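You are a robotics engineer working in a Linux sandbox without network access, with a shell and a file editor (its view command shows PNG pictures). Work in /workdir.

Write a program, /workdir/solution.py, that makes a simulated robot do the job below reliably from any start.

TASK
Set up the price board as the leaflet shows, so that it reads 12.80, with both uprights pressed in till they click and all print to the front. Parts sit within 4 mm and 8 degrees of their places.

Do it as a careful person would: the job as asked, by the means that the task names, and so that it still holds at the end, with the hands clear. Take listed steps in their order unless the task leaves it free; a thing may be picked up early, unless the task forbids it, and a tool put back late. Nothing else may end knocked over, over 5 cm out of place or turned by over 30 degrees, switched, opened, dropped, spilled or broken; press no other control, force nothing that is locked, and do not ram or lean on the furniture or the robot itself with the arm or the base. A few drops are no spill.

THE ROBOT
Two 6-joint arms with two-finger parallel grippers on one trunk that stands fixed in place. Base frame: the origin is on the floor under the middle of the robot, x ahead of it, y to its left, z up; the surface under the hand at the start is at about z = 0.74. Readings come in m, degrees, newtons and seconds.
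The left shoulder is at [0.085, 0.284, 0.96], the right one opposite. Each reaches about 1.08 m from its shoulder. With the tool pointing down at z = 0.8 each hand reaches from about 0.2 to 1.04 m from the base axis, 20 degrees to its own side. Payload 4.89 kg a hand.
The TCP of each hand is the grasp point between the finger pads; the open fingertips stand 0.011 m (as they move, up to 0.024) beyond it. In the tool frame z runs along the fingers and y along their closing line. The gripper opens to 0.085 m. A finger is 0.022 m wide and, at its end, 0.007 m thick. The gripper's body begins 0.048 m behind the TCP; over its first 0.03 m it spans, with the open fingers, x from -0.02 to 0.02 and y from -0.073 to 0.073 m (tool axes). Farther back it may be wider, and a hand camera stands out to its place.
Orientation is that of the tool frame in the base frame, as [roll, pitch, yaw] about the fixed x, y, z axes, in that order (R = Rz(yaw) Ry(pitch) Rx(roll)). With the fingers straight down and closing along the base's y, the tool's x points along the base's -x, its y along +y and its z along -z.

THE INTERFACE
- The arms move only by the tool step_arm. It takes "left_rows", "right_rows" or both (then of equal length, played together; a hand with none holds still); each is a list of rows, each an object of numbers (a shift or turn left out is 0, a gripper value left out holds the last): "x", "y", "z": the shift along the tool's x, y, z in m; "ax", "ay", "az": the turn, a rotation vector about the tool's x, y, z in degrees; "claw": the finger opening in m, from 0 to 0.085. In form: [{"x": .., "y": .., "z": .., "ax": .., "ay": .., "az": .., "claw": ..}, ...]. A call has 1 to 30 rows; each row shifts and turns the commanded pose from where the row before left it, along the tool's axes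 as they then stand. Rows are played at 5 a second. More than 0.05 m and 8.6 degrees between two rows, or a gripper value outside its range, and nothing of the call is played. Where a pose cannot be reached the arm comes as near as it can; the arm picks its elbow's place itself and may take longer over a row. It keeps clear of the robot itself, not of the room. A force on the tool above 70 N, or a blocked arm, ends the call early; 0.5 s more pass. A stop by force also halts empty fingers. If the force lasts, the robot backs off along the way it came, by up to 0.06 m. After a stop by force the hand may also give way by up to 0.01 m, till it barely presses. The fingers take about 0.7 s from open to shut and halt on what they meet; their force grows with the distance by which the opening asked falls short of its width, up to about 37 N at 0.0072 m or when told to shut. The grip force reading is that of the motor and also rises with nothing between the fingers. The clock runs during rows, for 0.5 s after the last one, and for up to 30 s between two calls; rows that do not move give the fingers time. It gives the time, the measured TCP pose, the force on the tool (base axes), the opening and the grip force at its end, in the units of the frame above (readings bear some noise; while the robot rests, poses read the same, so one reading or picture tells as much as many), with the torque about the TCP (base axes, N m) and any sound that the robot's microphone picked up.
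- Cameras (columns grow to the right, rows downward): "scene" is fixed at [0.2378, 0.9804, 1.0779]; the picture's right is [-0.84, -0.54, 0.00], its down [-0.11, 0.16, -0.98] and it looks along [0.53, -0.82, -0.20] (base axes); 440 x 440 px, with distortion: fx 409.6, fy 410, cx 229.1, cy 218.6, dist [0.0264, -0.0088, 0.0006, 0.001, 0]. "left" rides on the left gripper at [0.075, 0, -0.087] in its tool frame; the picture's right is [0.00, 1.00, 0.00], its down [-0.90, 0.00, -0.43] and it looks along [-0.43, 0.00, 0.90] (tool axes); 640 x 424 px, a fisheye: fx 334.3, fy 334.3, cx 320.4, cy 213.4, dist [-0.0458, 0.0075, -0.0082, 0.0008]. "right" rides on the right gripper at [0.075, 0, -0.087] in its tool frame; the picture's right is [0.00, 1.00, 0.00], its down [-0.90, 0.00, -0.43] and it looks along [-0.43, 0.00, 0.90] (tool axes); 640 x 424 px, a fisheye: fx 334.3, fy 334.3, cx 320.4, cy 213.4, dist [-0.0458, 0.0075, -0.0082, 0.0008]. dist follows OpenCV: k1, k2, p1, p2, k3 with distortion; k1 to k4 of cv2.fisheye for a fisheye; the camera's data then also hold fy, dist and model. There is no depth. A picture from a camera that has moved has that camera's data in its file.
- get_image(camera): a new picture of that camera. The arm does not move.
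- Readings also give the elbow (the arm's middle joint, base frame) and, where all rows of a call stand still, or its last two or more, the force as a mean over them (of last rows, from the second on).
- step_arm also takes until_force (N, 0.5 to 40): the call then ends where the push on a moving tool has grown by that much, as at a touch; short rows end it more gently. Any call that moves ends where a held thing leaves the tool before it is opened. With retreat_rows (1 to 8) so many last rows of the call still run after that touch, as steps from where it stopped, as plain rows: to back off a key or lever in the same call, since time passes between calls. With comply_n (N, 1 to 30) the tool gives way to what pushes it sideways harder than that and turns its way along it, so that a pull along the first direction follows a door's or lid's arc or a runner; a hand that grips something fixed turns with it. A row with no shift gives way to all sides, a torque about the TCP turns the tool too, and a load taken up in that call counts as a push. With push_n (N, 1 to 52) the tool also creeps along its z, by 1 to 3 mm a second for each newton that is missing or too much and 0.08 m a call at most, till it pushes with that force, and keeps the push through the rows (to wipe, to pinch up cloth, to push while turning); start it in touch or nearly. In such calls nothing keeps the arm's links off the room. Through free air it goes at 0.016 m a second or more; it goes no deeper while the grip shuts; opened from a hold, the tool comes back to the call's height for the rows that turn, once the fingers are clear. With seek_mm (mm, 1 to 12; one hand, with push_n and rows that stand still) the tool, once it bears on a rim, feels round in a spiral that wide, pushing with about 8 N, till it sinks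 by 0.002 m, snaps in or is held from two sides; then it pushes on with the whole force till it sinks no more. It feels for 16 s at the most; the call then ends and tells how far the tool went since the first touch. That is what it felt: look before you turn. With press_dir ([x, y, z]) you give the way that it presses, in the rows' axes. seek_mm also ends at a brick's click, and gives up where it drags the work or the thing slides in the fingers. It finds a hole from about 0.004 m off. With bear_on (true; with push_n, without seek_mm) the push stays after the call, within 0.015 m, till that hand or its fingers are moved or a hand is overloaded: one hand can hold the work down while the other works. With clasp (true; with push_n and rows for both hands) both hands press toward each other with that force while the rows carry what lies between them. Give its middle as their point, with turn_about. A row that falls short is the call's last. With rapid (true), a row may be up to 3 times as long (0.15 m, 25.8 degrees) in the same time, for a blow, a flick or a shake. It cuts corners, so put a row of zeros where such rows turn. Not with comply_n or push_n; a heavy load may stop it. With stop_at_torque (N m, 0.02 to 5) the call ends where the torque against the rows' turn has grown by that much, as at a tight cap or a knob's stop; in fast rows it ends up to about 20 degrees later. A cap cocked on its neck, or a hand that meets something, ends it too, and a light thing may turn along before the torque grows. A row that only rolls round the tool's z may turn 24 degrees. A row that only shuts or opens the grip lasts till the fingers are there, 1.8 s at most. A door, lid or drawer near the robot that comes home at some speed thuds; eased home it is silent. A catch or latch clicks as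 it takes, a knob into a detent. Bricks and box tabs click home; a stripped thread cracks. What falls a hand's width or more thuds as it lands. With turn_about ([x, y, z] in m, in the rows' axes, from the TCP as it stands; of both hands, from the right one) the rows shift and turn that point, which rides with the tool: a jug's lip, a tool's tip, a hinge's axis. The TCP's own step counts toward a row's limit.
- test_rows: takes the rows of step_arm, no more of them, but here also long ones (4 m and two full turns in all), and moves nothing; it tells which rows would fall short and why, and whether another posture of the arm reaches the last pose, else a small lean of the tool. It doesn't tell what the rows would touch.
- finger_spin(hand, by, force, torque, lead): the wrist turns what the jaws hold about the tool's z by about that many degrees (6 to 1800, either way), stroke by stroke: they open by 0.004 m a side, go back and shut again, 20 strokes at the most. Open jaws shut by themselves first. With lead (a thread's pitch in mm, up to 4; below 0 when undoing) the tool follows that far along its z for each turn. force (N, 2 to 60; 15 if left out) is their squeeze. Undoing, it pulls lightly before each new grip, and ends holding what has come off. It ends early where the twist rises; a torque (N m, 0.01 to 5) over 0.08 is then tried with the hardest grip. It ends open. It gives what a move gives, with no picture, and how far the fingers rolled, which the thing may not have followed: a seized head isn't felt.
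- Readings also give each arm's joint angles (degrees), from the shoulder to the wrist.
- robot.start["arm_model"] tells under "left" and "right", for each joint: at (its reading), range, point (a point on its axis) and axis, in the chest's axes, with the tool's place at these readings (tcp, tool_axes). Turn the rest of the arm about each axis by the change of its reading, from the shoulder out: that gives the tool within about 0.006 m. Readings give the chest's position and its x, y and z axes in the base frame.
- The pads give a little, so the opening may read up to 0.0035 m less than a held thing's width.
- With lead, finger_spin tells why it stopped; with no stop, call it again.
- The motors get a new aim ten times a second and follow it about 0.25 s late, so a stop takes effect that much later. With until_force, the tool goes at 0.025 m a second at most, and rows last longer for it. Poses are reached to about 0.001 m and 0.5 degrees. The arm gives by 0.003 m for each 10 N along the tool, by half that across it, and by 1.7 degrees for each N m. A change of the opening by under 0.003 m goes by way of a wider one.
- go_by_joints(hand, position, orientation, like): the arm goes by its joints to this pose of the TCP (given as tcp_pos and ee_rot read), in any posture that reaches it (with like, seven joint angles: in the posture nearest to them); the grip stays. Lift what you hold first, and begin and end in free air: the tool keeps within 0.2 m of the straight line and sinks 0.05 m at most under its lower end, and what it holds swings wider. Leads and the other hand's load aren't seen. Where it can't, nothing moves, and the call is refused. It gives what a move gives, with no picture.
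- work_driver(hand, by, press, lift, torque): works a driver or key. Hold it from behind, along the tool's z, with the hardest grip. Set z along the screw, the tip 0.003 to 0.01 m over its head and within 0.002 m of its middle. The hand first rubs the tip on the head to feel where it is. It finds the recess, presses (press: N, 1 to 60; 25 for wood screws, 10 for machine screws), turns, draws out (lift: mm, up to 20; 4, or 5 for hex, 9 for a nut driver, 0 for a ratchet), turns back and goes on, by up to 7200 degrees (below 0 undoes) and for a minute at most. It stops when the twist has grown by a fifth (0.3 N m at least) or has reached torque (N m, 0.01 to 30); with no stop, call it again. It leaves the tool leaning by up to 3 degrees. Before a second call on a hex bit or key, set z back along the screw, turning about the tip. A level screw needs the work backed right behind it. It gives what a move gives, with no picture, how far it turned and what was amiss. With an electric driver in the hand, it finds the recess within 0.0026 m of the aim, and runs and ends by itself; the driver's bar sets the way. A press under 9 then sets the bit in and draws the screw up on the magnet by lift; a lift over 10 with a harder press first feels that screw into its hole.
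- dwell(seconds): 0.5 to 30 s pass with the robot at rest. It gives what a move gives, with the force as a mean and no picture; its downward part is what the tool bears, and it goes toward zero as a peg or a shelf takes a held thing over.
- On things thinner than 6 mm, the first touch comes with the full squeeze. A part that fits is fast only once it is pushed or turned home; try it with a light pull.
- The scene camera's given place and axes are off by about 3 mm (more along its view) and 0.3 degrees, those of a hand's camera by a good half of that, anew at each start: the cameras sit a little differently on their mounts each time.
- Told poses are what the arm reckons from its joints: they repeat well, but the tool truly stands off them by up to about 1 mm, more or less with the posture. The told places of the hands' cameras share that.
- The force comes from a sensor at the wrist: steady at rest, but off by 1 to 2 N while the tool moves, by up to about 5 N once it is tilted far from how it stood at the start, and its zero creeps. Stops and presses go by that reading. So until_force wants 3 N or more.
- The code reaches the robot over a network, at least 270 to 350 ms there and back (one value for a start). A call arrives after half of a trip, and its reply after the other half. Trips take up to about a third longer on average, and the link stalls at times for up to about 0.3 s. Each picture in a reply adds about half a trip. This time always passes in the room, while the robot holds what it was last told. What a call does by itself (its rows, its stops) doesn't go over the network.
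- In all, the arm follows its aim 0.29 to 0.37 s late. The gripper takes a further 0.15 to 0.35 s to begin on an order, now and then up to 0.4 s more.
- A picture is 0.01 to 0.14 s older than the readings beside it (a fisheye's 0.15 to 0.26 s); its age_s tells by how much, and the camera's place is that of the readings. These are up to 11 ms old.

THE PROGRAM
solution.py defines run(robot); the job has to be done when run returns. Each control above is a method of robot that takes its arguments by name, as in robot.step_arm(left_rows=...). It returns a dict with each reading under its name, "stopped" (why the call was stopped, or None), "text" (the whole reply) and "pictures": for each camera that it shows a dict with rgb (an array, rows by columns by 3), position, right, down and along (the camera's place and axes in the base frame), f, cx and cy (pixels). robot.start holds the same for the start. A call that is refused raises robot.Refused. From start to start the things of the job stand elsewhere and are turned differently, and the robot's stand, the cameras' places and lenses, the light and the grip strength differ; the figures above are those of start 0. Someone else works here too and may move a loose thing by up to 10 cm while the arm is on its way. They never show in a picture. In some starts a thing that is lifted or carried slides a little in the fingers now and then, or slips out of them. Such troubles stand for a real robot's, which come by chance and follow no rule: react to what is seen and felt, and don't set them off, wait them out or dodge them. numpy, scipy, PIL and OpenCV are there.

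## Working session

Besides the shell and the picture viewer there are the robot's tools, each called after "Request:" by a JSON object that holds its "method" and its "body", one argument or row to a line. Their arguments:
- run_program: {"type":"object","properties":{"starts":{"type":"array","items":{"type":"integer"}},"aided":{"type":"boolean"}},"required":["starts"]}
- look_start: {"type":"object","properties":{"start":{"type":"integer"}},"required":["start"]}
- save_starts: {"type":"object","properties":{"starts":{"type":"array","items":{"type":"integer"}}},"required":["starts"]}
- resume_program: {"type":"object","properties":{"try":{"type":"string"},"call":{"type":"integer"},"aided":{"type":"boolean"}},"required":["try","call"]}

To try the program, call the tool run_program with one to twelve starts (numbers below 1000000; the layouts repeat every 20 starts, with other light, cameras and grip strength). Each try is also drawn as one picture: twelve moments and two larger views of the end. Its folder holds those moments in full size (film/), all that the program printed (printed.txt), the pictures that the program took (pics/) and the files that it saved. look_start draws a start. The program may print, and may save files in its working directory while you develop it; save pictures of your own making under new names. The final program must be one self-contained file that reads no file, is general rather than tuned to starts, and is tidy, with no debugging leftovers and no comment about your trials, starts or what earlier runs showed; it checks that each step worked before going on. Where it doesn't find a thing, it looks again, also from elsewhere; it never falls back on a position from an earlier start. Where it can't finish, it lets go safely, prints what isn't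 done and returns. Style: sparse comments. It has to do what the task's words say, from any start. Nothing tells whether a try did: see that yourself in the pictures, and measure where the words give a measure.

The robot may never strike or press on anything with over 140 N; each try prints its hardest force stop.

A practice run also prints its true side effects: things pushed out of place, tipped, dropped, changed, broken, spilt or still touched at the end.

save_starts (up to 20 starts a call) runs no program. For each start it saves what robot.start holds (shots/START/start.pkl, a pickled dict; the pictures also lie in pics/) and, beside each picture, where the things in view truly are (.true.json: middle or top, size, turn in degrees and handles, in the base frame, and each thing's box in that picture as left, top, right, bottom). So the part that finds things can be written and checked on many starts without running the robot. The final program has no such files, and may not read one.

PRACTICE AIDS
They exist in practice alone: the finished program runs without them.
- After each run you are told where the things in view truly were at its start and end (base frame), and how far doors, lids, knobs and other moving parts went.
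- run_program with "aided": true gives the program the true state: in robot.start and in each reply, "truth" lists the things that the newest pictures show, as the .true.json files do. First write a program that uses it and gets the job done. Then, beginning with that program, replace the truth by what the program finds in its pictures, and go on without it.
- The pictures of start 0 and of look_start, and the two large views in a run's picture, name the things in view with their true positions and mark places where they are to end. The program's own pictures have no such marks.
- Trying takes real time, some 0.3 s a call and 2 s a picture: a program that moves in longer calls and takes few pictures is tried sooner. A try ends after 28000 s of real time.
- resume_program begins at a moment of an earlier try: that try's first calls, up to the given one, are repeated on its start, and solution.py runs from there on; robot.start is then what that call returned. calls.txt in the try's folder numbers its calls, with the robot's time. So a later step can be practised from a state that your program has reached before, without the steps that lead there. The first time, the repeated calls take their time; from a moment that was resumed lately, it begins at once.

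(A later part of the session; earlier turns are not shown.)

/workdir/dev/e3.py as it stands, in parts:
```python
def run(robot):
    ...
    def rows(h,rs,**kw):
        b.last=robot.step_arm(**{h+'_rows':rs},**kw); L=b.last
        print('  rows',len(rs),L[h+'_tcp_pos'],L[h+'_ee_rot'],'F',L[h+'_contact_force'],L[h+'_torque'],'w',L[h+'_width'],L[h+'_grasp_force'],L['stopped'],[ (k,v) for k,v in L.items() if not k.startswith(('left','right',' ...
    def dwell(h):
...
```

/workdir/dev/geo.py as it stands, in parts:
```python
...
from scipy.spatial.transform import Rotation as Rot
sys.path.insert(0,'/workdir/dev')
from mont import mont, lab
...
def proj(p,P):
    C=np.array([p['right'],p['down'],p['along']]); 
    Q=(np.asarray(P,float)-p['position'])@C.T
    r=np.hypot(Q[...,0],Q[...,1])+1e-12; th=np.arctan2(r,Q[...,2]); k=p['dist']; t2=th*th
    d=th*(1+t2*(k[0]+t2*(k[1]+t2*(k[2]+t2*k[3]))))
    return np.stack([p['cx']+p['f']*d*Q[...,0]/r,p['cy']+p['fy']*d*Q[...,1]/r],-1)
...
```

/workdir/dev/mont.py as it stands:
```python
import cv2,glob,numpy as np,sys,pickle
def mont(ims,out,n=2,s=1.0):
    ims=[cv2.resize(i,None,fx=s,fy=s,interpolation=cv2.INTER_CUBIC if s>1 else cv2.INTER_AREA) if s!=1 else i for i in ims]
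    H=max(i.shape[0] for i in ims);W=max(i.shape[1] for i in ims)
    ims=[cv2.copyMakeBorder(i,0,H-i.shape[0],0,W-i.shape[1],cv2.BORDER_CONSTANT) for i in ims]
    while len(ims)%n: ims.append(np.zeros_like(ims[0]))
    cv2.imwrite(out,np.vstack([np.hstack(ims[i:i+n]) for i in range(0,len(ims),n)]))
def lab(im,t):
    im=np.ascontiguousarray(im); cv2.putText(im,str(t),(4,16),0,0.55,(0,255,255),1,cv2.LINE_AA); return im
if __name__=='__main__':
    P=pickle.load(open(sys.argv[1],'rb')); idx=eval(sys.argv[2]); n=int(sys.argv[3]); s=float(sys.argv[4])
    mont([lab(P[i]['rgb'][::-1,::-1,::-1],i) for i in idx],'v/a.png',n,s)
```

View /workdir/v/a.png

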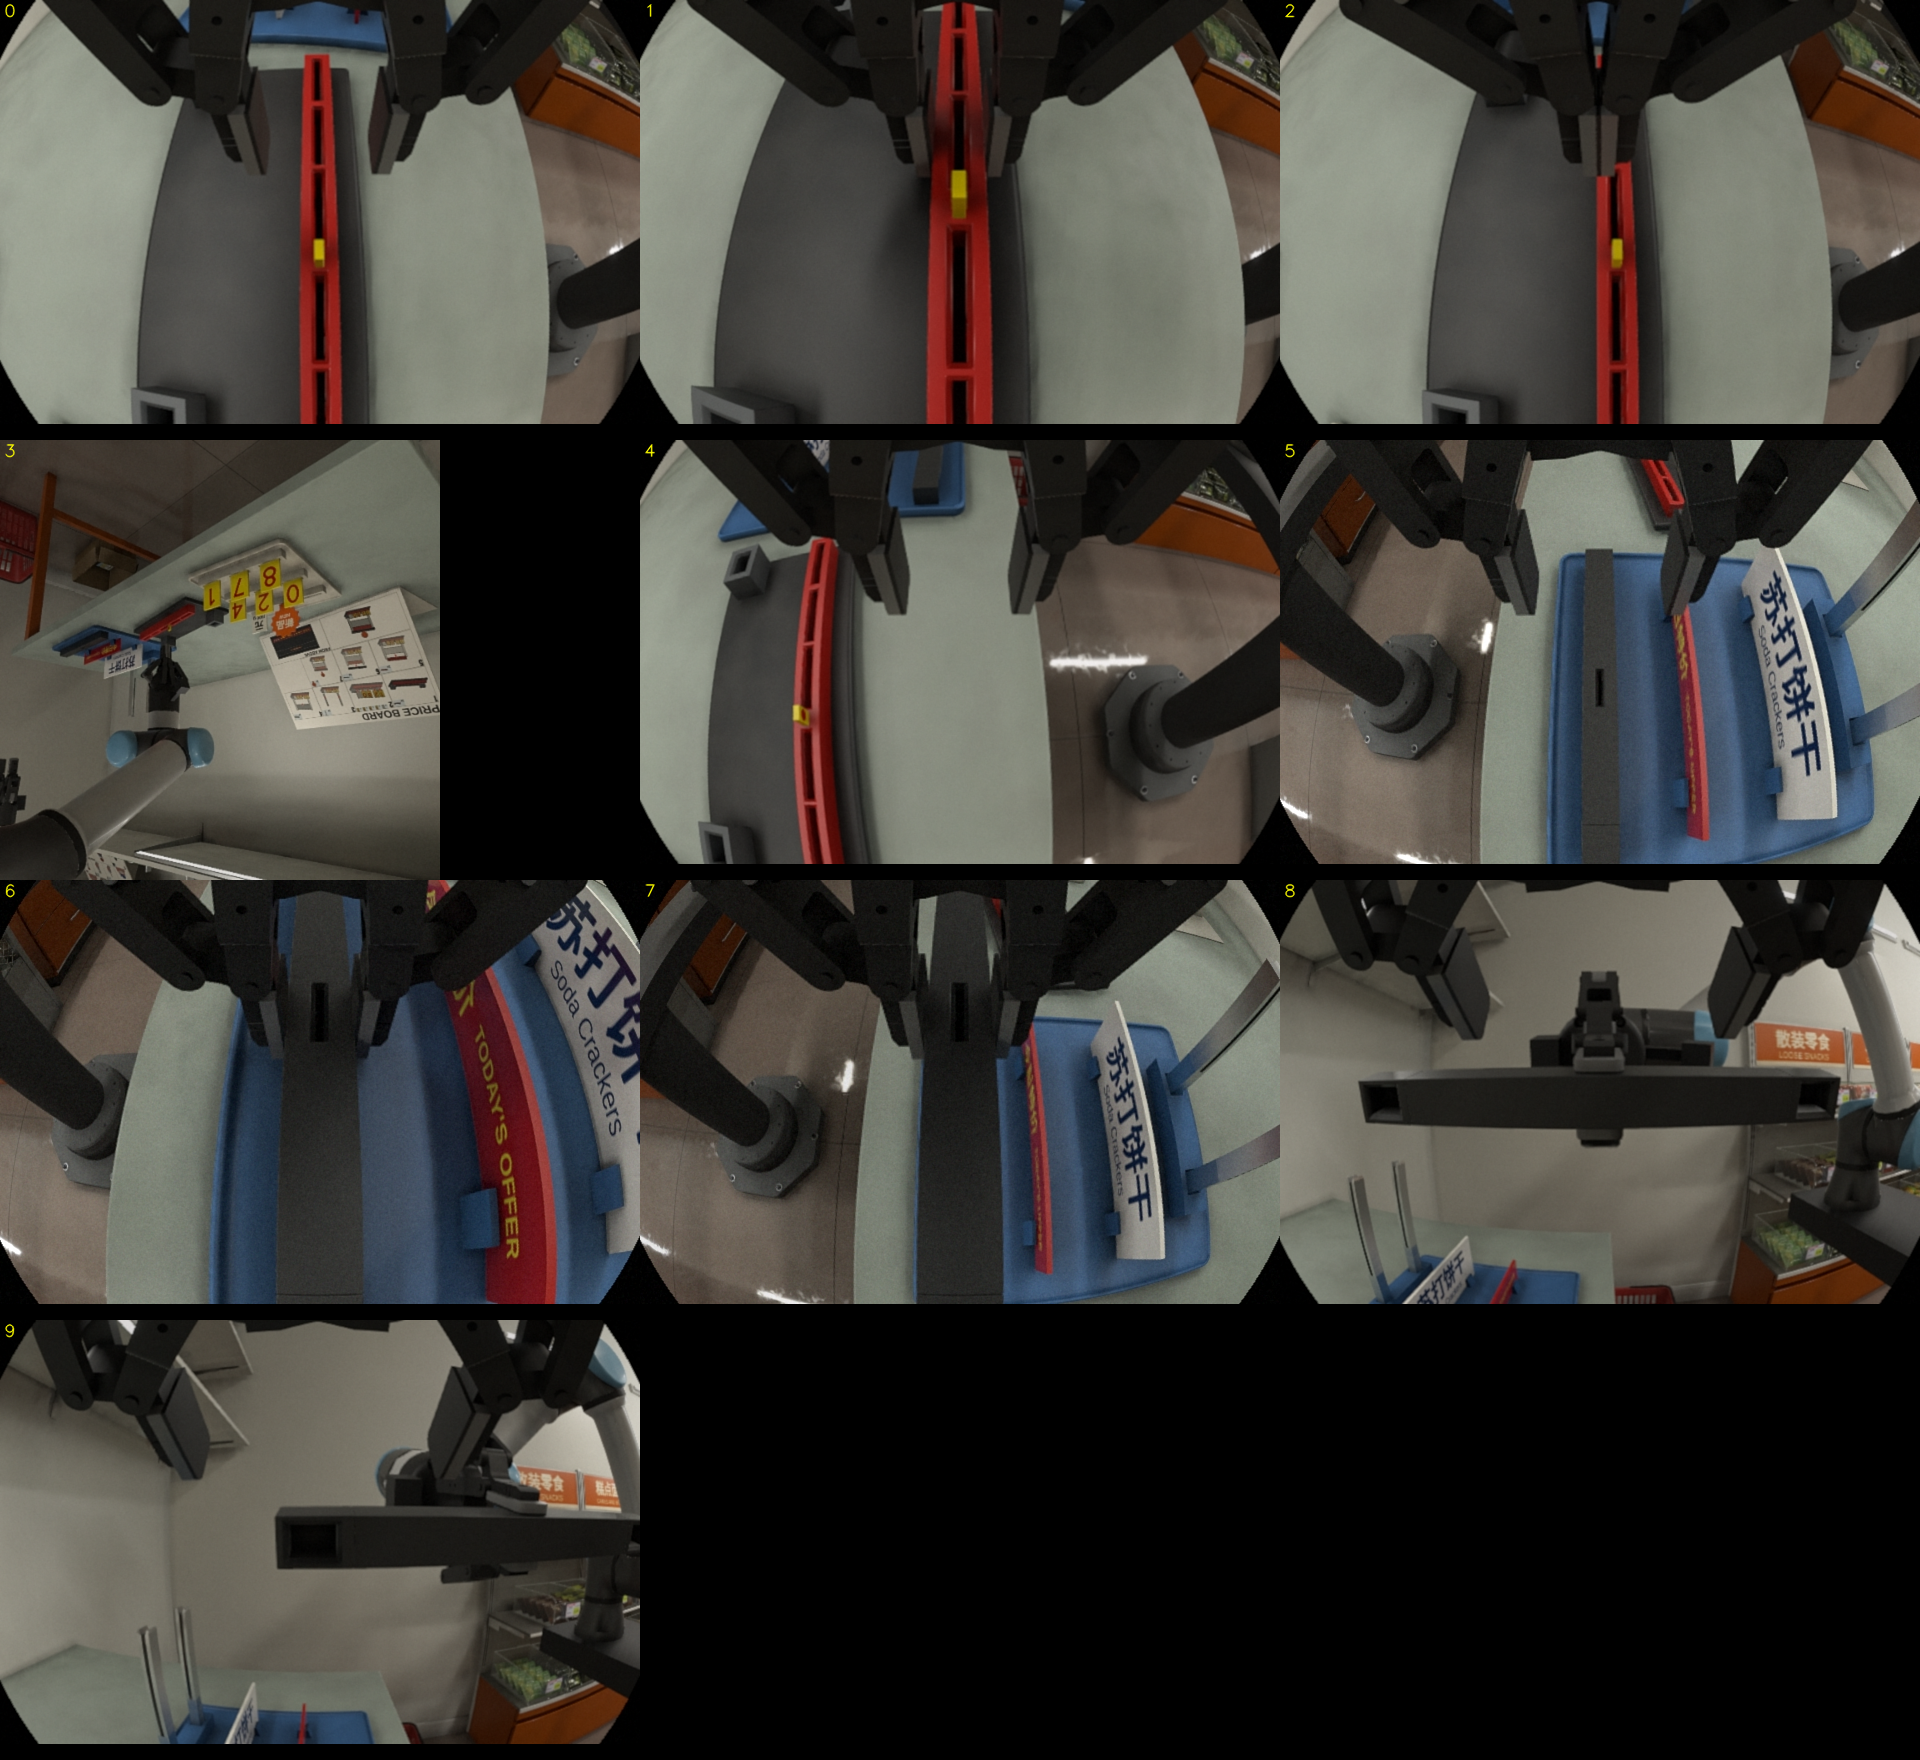

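```bash
mkdir -p /workdir/src; cd /workdir; cat > src/a_geom.py <<'E'
"""Sets up the price board: tiles 1 2 8 0 and unit, two uprights, two panels, top rail, star."""
import itertools

import cv2
import numpy as np
from scipy.ndimage import gaussian_filter1d
from scipy.optimize import linear_sum_assignment
from scipy.spatial.transform import Rotation

MM = 0.001
DEG = np.pi / 180
UP = np.array([0.0, 0.0, 1.0])


# ---------------------------------------------------------------- poses (4 x 4 matrices)

def shift(x=0.0, y=0.0, z=0.0):
    T = np.eye(4)
    T[:3, 3] = x, y, z
    return T


def turn(x=0.0, y=0.0, z=0.0):
    T = np.eye(4)
    T[:3, :3] = Rotation.from_euler('xyz', [x, y, z], degrees=True).as_matrix()
    return T


def twist(v):
    T = shift(*v[:3])
    T[:3, :3] = Rotation.from_rotvec(v[3:]).as_matrix()
    return T


def untwist(T):
    return np.r_[T[:3, 3], Rotation.from_matrix(T[:3, :3]).as_rotvec()]


def inv(T):
    return np.linalg.inv(T)


def apply(T, points):
    return np.asarray(points, float) @ T[:3, :3].T + T[:3, 3]


def yaw_of(T):
    return np.arctan2(T[1, 0], T[0, 0]) / DEG


def wrap(angle, period=360.0):
    return (angle + period / 2) % period - period / 2


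def planar(x, y, yaw, z):
    return shift(x, y, z) @ turn(z=yaw)


def apart(A, B):
    d = untwist(inv(A) @ B)
    return np.linalg.norm(d[:3]), np.linalg.norm(d[3:]) / DEG


DOWN = turn(y=180)

E
cat > src/c_vision.py <<'E'

# ---------------------------------------------------------------- pictures and edge fitting

class View:
    """A picture with its camera. `screens` are (pose, shape) pairs that hide what lies behind them."""

    def __init__(self, picture, pose=None, screens=()):
        self.rgb = picture['rgb'].astype(np.float32)
        self.focal = np.array([picture['f'], picture.get('fy', picture['f'])])
        self.centre = np.array([picture['cx'], picture['cy']])
        self.dist = np.asarray(picture.get('dist', np.zeros(5)), float)
        self.fisheye = picture.get('model') == 'fisheye'
        self.pose = camera_pose(picture) if pose is None else pose
        self.screens = list(screens)

    def project(self, points, pose=None):
        q = apply(inv(self.pose if pose is None else pose), points)
        r = np.hypot(q[..., 0], q[..., 1]) + 1e-12
        angle = np.arctan2(r, q[..., 2])
        k = self.dist
        if self.fisheye:
            a = np.minimum(angle, 1.3) ** 2
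            rho = angle * (1 + a * (k[0] + a * (k[1] + a * (k[2] + a * k[3]))))
        else:
            t = np.tan(np.minimum(angle, 1.0))
            rho = t * (1 + t * t * (k[0] + t * t * k[1]))
        return self.centre + self.focal * q[..., :2] * (rho / r)[..., None]

    def inside(self, uv, margin=4):
        h, w = self.rgb.shape[:2]
        ok = (uv[..., 0] > margin) & (uv[..., 0] < w - margin) & (uv[..., 1] > margin) & (uv[..., 1] < h - margin)
        return ok & (np.linalg.norm((uv - self.centre) / self.focal, axis=-1) < 0.94)

    def sample(self, uv, image=None):
        image = self.rgb if image is None else image
        flat = uv.reshape(-1, 2).astype(np.float32)
        grid = np.pad(flat, ((0, -len(flat) % 512), (0, 0))).reshape(-1, 512, 2)
        out = cv2.remap(image, grid, None, cv2.INTER_CUBIC, borderMode=cv2.BORDER_REPLICATE)
        return out.reshape((-1,) + image.shape[2:])[:len(flat)].reshape(uv.shape[:-1] + image.shape[2:])

    def clear(self, points, others=()):
        """Which points are in the picture with nothing known in front of them."""
        ok = self.inside(self.project(points))
        for pose, shape in self.screens + list(others):
            ok[ok] = ~shape.hides(apply(inv(pose), self.pose[:3, 3]), apply(inv(pose), points[ok]))
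        return ok


def camera_pose(picture):
    T = shift(*picture['position'])
    T[:3, :3] = Rotation.from_matrix(np.array([picture[k] for k in ('right', 'down', 'along')]).T).as_matrix()
    return T


class Body:
    """A shape at a pose, free by `play` (mm and degrees, along and about the axes of `pivot`)."""

    def __init__(self, shape, pose, play=(0,) * 6, pivot=np.eye(4), reach=8):
        self.shape, self.pose, self.pivot, self.reach = shape, pose, pivot, reach
        self.play = np.array(play, float) * np.repeat([MM, DEG], 3)
        self.match = 0.0
        self.seen = 0

    def moved(self, v):
        return self.pose @ self.pivot @ twist(v) @ inv(self.pivot)


class Trace:
    """Short pieces of a body's edges in one view, with the picture's contrast across each piece."""
    STEP = 0.5

    def __init__(self, view, body, others, reach):
        self.view, self.body = view, body
        shape = body.shape
        ends = apply(body.pose, shape.edges)
        pixels = np.linalg.norm(np.diff(view.project(ends), axis=1)[:, 0], axis=1)
        count = np.where(pixels > 6, np.clip(np.round(pixels / 12), 1, 30), 0).astype(int)
        self.edge = np.repeat(np.arange(len(ends)), count)
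        index = np.arange(len(self.edge)) - np.repeat(np.cumsum(count) - count, count)
        trim = np.minimum(2.0 / np.maximum(pixels, 1), 0.3)[self.edge, None]
        along = trim + (1 - 2 * trim) * (index[:, None] + np.linspace(0.1, 0.9, 5)) / count[self.edge, None]
        a, b = shape.edges[self.edge, 0, None], shape.edges[self.edge, 1, None]
        local = a + (b - a) * along[..., None]
        world = apply(body.pose, local)
        ok = view.clear(world[:, ::2].reshape(-1, 3), others).reshape(-1, 3).all(1)
        self.edge, self.along, self.local = self.edge[ok], along[ok, 2], local[ok, 2]
        self.size = len(self.edge)
        if not self.size:
            return
        uv = view.project(world[ok])
        tangent = uv[:, -1] - uv[:, 0]
        self.normal = tangent[:, ::-1] * [-1, 1] / np.linalg.norm(tangent, axis=1, keepdims=True)
        self.uv = uv[:, 2]
        self.offsets = np.arange(-reach - 3, reach + 3.01, self.STEP)
        across = self.offsets[:, None] * self.normal[:, None, None, :]
        profile = view.sample(uv[:, :, None, :] + across).mean(1)
        slope = gaussian_filter1d(profile, 0.7 / self.STEP, axis=1, order=1, mode='nearest') / self.STEP
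        level = 25 + gaussian_filter1d(profile.mean(2), 12 / self.STEP, axis=1, mode='nearest')
        tint = shape.tints[self.edge]
        inward = view.project(apply(body.pose, self.local + 0.3 * MM * shape.inward[self.edge])) - self.uv
        signed = np.einsum('mtc,mc->mt', slope, tint) * np.sign((inward * self.normal).sum(1))[:, None]
        grey = slope.mean(2, keepdims=True)
        plain = np.linalg.norm(grey + 1.5 * (slope - grey), axis=2) / np.sqrt(3)
        self.contrast = np.where(tint.any(1)[:, None], np.maximum(signed, 0), plain) / level
        self.worth = self.contrast / (self.contrast + 0.04)
        self.expected = np.zeros(self.size)

    def score(self, moves):
        """Mean worth of the pieces for each row of pixel moves along their normals."""
        i = np.clip(np.round((moves - self.offsets[0]) / self.STEP).astype(int), 0, len(self.offsets) - 1)
        return self.worth[np.arange(self.size), i].mean(-1)

    def align(self, reach, swing):
        """Best slide and turn of the whole outline in the picture."""
        steps = np.arange(-reach, reach + 0.01, 1.0)
        arm = self.uv - self.uv.mean(0)
        spin = arm[:, 0] * self.normal[:, 1] - arm[:, 1] * self.normal[:, 0]
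        spin /= max(np.abs(spin).max(), 1.0)
        grid = np.array(list(itertools.product(steps, steps, np.arange(-swing, swing + 0.01, 1.0))))
        moves = grid @ np.c_[self.normal, spin].T
        self.expected = moves[np.argmax(self.score(moves) - 0.03 * (grid ** 2).sum(1) / max(reach, 1) ** 2)]

    def peaks(self, width):
        """The edge nearest to where each piece is expected, and its weight."""
        c = self.contrast
        top = np.zeros_like(c, bool)
        top[:, 1:-1] = (c[:, 1:-1] > c[:, :-2]) & (c[:, 1:-1] >= c[:, 2:])
        merit = top * self.worth * np.exp(-0.5 * ((self.offsets - self.expected[:, None]) / width) ** 2)
        i = np.clip(merit.argmax(1), 1, len(self.offsets) - 2)
        m = np.arange(self.size)
        left, mid, right = c[m, i - 1], c[m, i], c[m, i + 1]
        fine = np.clip(0.5 * (right - left) / np.maximum(2 * mid - left - right, 1e-9), -0.5, 0.5)
        weight = np.where((merit[m, i] > 0.03) & (mid > 0.012), self.worth[m, i], 0.0)
        return self.offsets[i] + fine * self.STEP, weight


def fit(views, bodies, camera_play=(0.0, 0.0), rounds=2):
    """Moves bodies and cameras, each within its play, till the bodies' edges lie on those in the pictures."""
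    items = list(bodies) + list(views)
    play = np.concatenate([b.play for b in bodies] + [np.repeat(np.multiply(camera_play, [MM, DEG]), 3)] * len(views))
    prior = np.diag(np.ones(len(play)))
    total = np.zeros(len(play))
    normal = prior
    for lap in range(rounds):
        solids = [(b.pose, b.shape) for b in bodies]
        traces = [Trace(v, b, solids, 2 * b.reach if lap == 0 else 3)
                  for v in views for b in bodies if len(b.shape.edges)]
        traces = [t for t in traces if t.size >= 3]
        if not traces:
            break
        blocks = []
        for t in traces:
            if lap == 0:
                t.align(t.body.reach, t.body.reach // 2 if t.body.play[3:].max() > 0.5 * DEG else 0)
            J = np.zeros((t.size, len(play)))
            world = apply(t.body.pose, t.local)
            for k, e in enumerate(np.eye(6) * 1e-5):
                J[:, 6 * items.index(t.body) + k] = \
                    ((t.view.project(apply(t.body.moved(e), t.local)) - t.uv) * t.normal).sum(1)
                J[:, 6 * items.index(t.view) + k] = \
                    ((t.view.project(world, t.view.pose @ twist(e)) - t.uv) * t.normal).sum(1)
            blocks.append(J * play / 1e-5)
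        J = np.vstack(blocks)
        for width in (2.0, 1.5, 1.0, 0.8) if lap == 0 else (1.2, 0.9, 0.7):
            found, weight = map(np.concatenate, zip(*[t.peaks(width) for t in traces]))
            miss = found - np.concatenate([t.expected for t in traces])
            for _ in range(3):
                w = weight / (1 + (miss / (0.6 * width)) ** 2) / 0.7 ** 2
                normal = J.T @ (J * w[:, None]) + prior
                x = np.linalg.solve(normal, J.T @ (w * found) - total)
                miss = found - J @ x
            for t, block in zip(traces, blocks):
                t.expected = block @ x
        total += x
        good = np.split((np.abs(miss) < 1.0) & (weight > 0.3), np.cumsum([t.size for t in traces])[:-1])
        for b in bodies:
            own = np.concatenate([g for t, g in zip(traces, good) if t.body is b] + [np.zeros(0, bool)])
            b.seen, b.match = int(own.sum()), own.sum() / max(len(own), 1)
        for item, v in zip(items, (x * play).reshape(-1, 6)):
            item.pose = item.moved(v) if isinstance(item, Body) else item.pose @ twist(v)
    spread = np.sqrt(np.diag(np.linalg.inv(normal))) * play
    for b, s in zip(bodies, spread.reshape(-1, 6)):
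        b.spread = s / np.repeat([MM, DEG], 3)

E
cat > src/b_shapes.py <<'E'

# ---------------------------------------------------------------- shapes (mm; x to the right, y to the back, z up)

REDDER, YELLOWER, BLUER = (0.7, -0.5, -0.2), (0.35, 0.35, -0.7), (-0.6, 0.0, 0.6)
DARKER, LIGHTER, ANY = (-0.33,) * 3, (0.33,) * 3, (0, 0, 0)


class Shape:
    """Boxes that hide things, and edges to fit. An edge's tint is how its inner side differs from the outer."""

    def __init__(self):
        self.boxes = np.zeros((0, 2, 3))
        self.edges = np.zeros((0, 2, 3))
        self.inward = np.zeros((0, 3))
        self.tints = np.zeros((0, 3))

    def edge(self, a, b, inward=(0, 0, 0), tint=ANY):
        self.edges = np.r_[self.edges, [np.array([a, b]) * MM]]
        self.inward = np.r_[self.inward, [inward]]
        self.tints = np.r_[self.tints, [tint]]
        return self

    def loop(self, corners, tint=ANY):
        corners = np.array(corners, float)
        for a, b in zip(corners, np.roll(corners, -1, 0)):
            inward = corners.mean(0) - (a + b) / 2
            self.edge(a, b, inward / np.linalg.norm(inward), tint)
        return self

    def rect(self, xs, ys, z, tint=ANY):
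        return self.loop([(xs[i], ys[j], z) for i, j in ((0, 0), (1, 0), (1, 1), (0, 1))], tint)

    def solid(self, xs, ys, zs):
        self.boxes = np.r_[self.boxes, [np.sort(np.array([xs, ys, zs]), axis=1).T * MM]]
        return self

    def box(self, xs, ys, zs, foot=False):
        self.solid(xs, ys, zs).rect(xs, ys, zs[1])
        for x, y in itertools.product(xs, ys):
            self.edge((x, y, zs[0]), (x, y, zs[1]))
        return self.rect(xs, ys, zs[0]) if foot else self

    def hides(self, eye, points):
        if not len(self.boxes) or not len(points):
            return np.zeros(len(points), bool)
        way = points - eye
        way[np.abs(way) < 1e-9] = 1e-9
        t = (self.boxes + np.array([[0.05], [-0.05]]) * MM - eye) / way[:, None, None, :]
        enter, leave = t.min(2).max(2), t.max(2).min(2)
        return ((enter < leave) & (enter < 1) & (leave > 0)).any(1)


def span(middle, size):
    return middle - size / 2, middle + size / 2


def tip_depth(width):
    """How far the fingertips stand beyond the TCP."""
    return np.sqrt(0.057 ** 2 - (width / 2 - 0.006) ** 2) - 0.0327


def gripper_shape(width):
    half, tip = width / MM / 2, tip_depth(width) / MM
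    s = Shape().solid((-39, 39), (-44, 44), (-250, -72)).solid((-22, 22), (-74, 74), (-80, -47))
    s.solid((58, 95), (-20, 20), (-125, -92))
    for side in (-1, 1):
        s.solid((-11.5, 11.5), (side * half, side * (half + 9)), (tip - 22, tip + 0.5))
        s.solid((-11.5, 11.5), (side * half, side * (half + 15)), (tip - 45, tip - 12))
        s.solid((-20, 20), (side * (half * 0.6 + 1), side * (half + 36)), (-50, tip - 36))
    return s

E
cat > dev/vis.py <<'E'
import sys,pickle,json,glob,os
sys.path.insert(0,'/workdir/dev')
from mont import mont,lab
for _f in sorted(glob.glob('/workdir/src/*.py')): exec(compile(open(_f).read(),_f,'exec'))
np.set_printoptions(precision=2,suppress=True,linewidth=170)
MOUNT0=shift(0.075,0,-0.0878); MOUNT0[:3,:3]=np.array([[0,1,0],[-0.9027,0,-0.4302],[-0.4302,0,0.9027]]).T
def mkview(p,width=0.085):
    T=camera_pose(p); tool=T@inv(MOUNT0)
    if 'read' in p:
        h=min(['left','right'],key=lambda h:np.linalg.norm(p['read'][h+'_tcp_pos']-tool[:3,3])); width=p['read'][h+'_width']
    return View(p,screens=[(tool,gripper_shape(width))])
def draw(view,bodies,s=2,crop=None,g=0.7,flip=True,dots=True):
    im=(255*(view.rgb[:,:,::-1]/255)**g).astype(np.uint8); im=cv2.resize(im,None,fx=s,fy=s,interpolation=cv2.INTER_CUBIC)
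    solids=[(b.pose,b.shape) for b in bodies]; al=[]
    for b in bodies:
        if not len(b.shape.edges): continue
        t=Trace(view,b,solids,3)
        if not t.size: continue
        f,w=t.peaks(1.0); al.append(t.uv)
        for uv,n,ff,ww in zip(t.uv,t.normal,f,w):
            d=np.array([n[1],-n[0]])*2
            P=lambda q:tuple(np.round(((q+0.5)*s-0.5)*16).astype(int))
            cv2.line(im,P(uv-d),P(uv+d),(0,255,0) if abs(ff)<1 and ww>0.3 else (255,0,255),1,cv2.LINE_AA,4)
    if crop is True and al:
        al=np.vstack(al); crop=[max(0,al[:,0].min()-15),max(0,al[:,1].min()-15),al[:,0].max()+15,al[:,1].max()+15]
    if crop is not None and crop is not True: im=im[int(crop[1]*s):int(crop[3]*s),int(crop[0]*s):int(crop[2]*s)]
    return np.ascontiguousarray(im[::-1,::-1]) if flip and view.fisheye else im
def truth(s):
    th={}
    for c in ['scene','left','right']:
        for t in json.load(open(f'/workdir/shots/{s%20}/pics/000_{c}.true.json'))['things']:
            th[(t['name'],tuple(t['centre']))]=t
    out={}
    for k,t in th.items(): out.setdefault(k[0],[]).append(t)
    return out
def tpose(t): return planar(t['centre'][0],t['centre'][1],t['yaw'],t['foot_top_z'][0])
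def ortho(view,T,ur,vr,res=0.25,g=0.7,step=10):
    U,V=np.meshgrid(np.arange(ur[0],ur[1],res),np.arange(vr[1],vr[0],-res))
    im=view.sample(view.project(apply(T,np.stack([U,V,0*U],-1)*MM)))[:,:,::-1]
    im=np.ascontiguousarray((255*np.clip(im/255,0,1)**g).astype(np.uint8))
    for u in np.arange(np.ceil(ur[0]/step),ur[1]/step)*step:
        x=int(round((u-ur[0])/res)); cv2.line(im,(x,0),(x,8),(0,255,0)); cv2.putText(im,'%d'%u,(x-10,20),0,0.35,(0,255,0))
    for v in np.arange(np.ceil(vr[0]/step),vr[1]/step)*step:
        y=int(round((vr[1]-v)/res)); cv2.line(im,(0,y),(8,y),(0,255,0)); cv2.putText(im,'%d'%v,(10,y+4),0,0.35,(0,255,0))
    return im
from scipy.optimize import least_squares
def fitdims(build,D,free,groups,laps=3,extra=[],cam=(1.0,0.15),tie=True):
    """groups: list of (views, pose). Fits dims, poses and cameras."""
    D=dict(D); groups=[[v,T] for v,T in groups]
    for lap in range(laps):
        sh=build(D); obs=[]
        for gi,g in enumerate(groups):
            b=Body(sh,g[1],(3,3,0.01,0.01,0.01,1),reach=8 if lap==0 else 2); 
            for v in g[0]:
                if not hasattr(v,'p0'): v.p0=v.pose
                v.pose=v.p0 if lap==0 else v.pose
            fit(g[0],[b],cam); g[1]=b.pose
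            for v in g[0]:
                t=Trace(v,b,[(b.pose,sh)],4)
                if not t.size: continue
                f,w=t.peaks(2.0 if lap==0 else 1.2); obs.append((gi,v,t,f,w))
        def un(x):
            d=dict(D); d.update(zip(free,x[:len(free)])); return d
        n=len(free)
        def res(x):
            s=build(un(x)); r=[]
            for k,(gi,v,t,f,w) in enumerate(obs):
                P=s.edges[t.edge,0]*(1-t.along[:,None])+s.edges[t.edge,1]*t.along[:,None]
                c=x[n+6*k:n+6*k+6]; Tc=v.pose@twist(c*np.repeat([MM,DEG],3))
                r.append(np.sqrt(w)*(((v.project(apply(groups[gi][1],P),Tc)-t.uv)*t.normal).sum(1)-f))
                r.append(0.3*untwist(inv(v.p0)@Tc)/np.repeat([cam[0]*MM,cam[1]*DEG],3))
            return np.concatenate(r+[(x[:n]-[D[k] for k in free])*0.05])
        x=least_squares(res,np.r_[[D[k] for k in free],np.zeros(6*len(obs))],loss='soft_l1',f_scale=0.3,max_nfev=15).x
        D=un(x)
        for k,o in enumerate(obs): o[1].pose=o[1].pose@twist(x[n+6*k:n+6*k+6]*np.repeat([MM,DEG],3))
        r=res(x); print('lap',lap,'med',np.median(np.abs(r[r!=0])).round(3))
    print({k:round(float(D[k]),2) for k in free})
    return D,groups
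E
cat > dev/m1.py <<'E'
exec(open('/workdir/dev/vis.py').read())
P=pickle.load(open('runs/003_start8/pics.pkl','rb')); Q=pickle.load(open('runs/004_start8/pics.pkl','rb'))
D=dict(pw=270,pd=130,ph=13,sw=246,sx=0,sy=-40,sd=18,sh=34,mw=44,md=7.5,c0=-96.5,c1=-50.5,c2=4.5,c3=50.5,c4=97,dx=-23,dw=9,dd=4,dh=48,kx=110,ky=35,kw=34,kd=28,kh=42,ow=24.5,od=18.5)
def build(d):
    g=type('D',(),d); s=Shape()
    s.solid(span(0,g.pw-4),span(0,g.pd-4),(0,13.9)); s.rect(span(0,g.pw),span(0,g.pd),g.ph)
    s.box(span(g.sx,g.sw),span(g.sy,g.sd),(14,g.sh),True)
    for i in range(5): s.rect(span(d['c%d'%i],g.mw),span(g.sy,g.md),g.sh)
    s.box(span(g.dx,g.dw),span(g.sy,g.dd),(g.sh,g.dh))
    for k in(-1,1):
        s.box(span(k*g.kx,g.kw),span(g.ky,g.kd),(14,g.kh)); s.rect(span(k*g.kx,g.ow),span(g.ky,g.od),g.kh)
    return s
V=[mkview(P[i]) for i in (0,1,2,3,8,9,10)]+[mkview(Q[0]),mkview(Q[1])]
D,G=fitdims(build,D,[k for k in D if k not in('sx','sy')],[(V,planar(0.802,0.097,-82,0.74))])
print(untwist(G[0][1])*1000)
for v in V: print(untwist(inv(v.p0)@v.pose)/np.repeat([MM,DEG],3))
b=Body(build(D),G[0][1])
mont([draw(V[i],[b],2.5,True) for i in (3,4,7,8)],'v/a.png',2)
E
time python3 dev/m1.py
```

```text
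lap 0 med 0.443
lap 1 med 0.221
lap 2 med 0.189
{'pw': 270.3, 'pd': 129.69, 'ph': 11.63, 'sw': 251.24, 'sd': 18.32, 'sh': 33.65, 'mw': 43.53, 'md': 7.43, 'c0': -98.26, 'c1': -52.6, 'c2': 3.83, 'c3': 49.99, 'c4': 98.56, 'dx': -24.23, 'dw': 9.12, 'dd': 4.42, 'dh': 47.8, 'kx': 112.73, 'ky': 35.63, 'kw': 36.09, 'kd': 30.03, 'kh': 41.42, 'ow': 24.69, 'od': 18.12}
[  802.36    96.96   740.      -0.08     0.02 -1425.42]
[ 0.87 -0.04 -2.5  -0.19 -0.1   0.05]
[ 0.25 -0.6  -2.5  -0.33  0.01  0.02]
[-0.92  0.84 -1.96  0.    0.16  0.03]
[-0.72  0.92 -2.11  0.01  0.1   0.02]
[ 0.15 -0.33 -2.39 -0.17  0.07  0.09]
[-1.09 -0.25 -1.98 -0.16  0.08  0.06]
[-4.54  0.22 -6.03 -0.01 -0.04  0.05]
[ 0.67 -0.95  1.93  0.06  0.06  0.07]
[ 1.02 -3.96  0.24  0.07 -0.15 -0.04]
real	0m7.018s
user	0m9.878s
sys	0m0.236s
```

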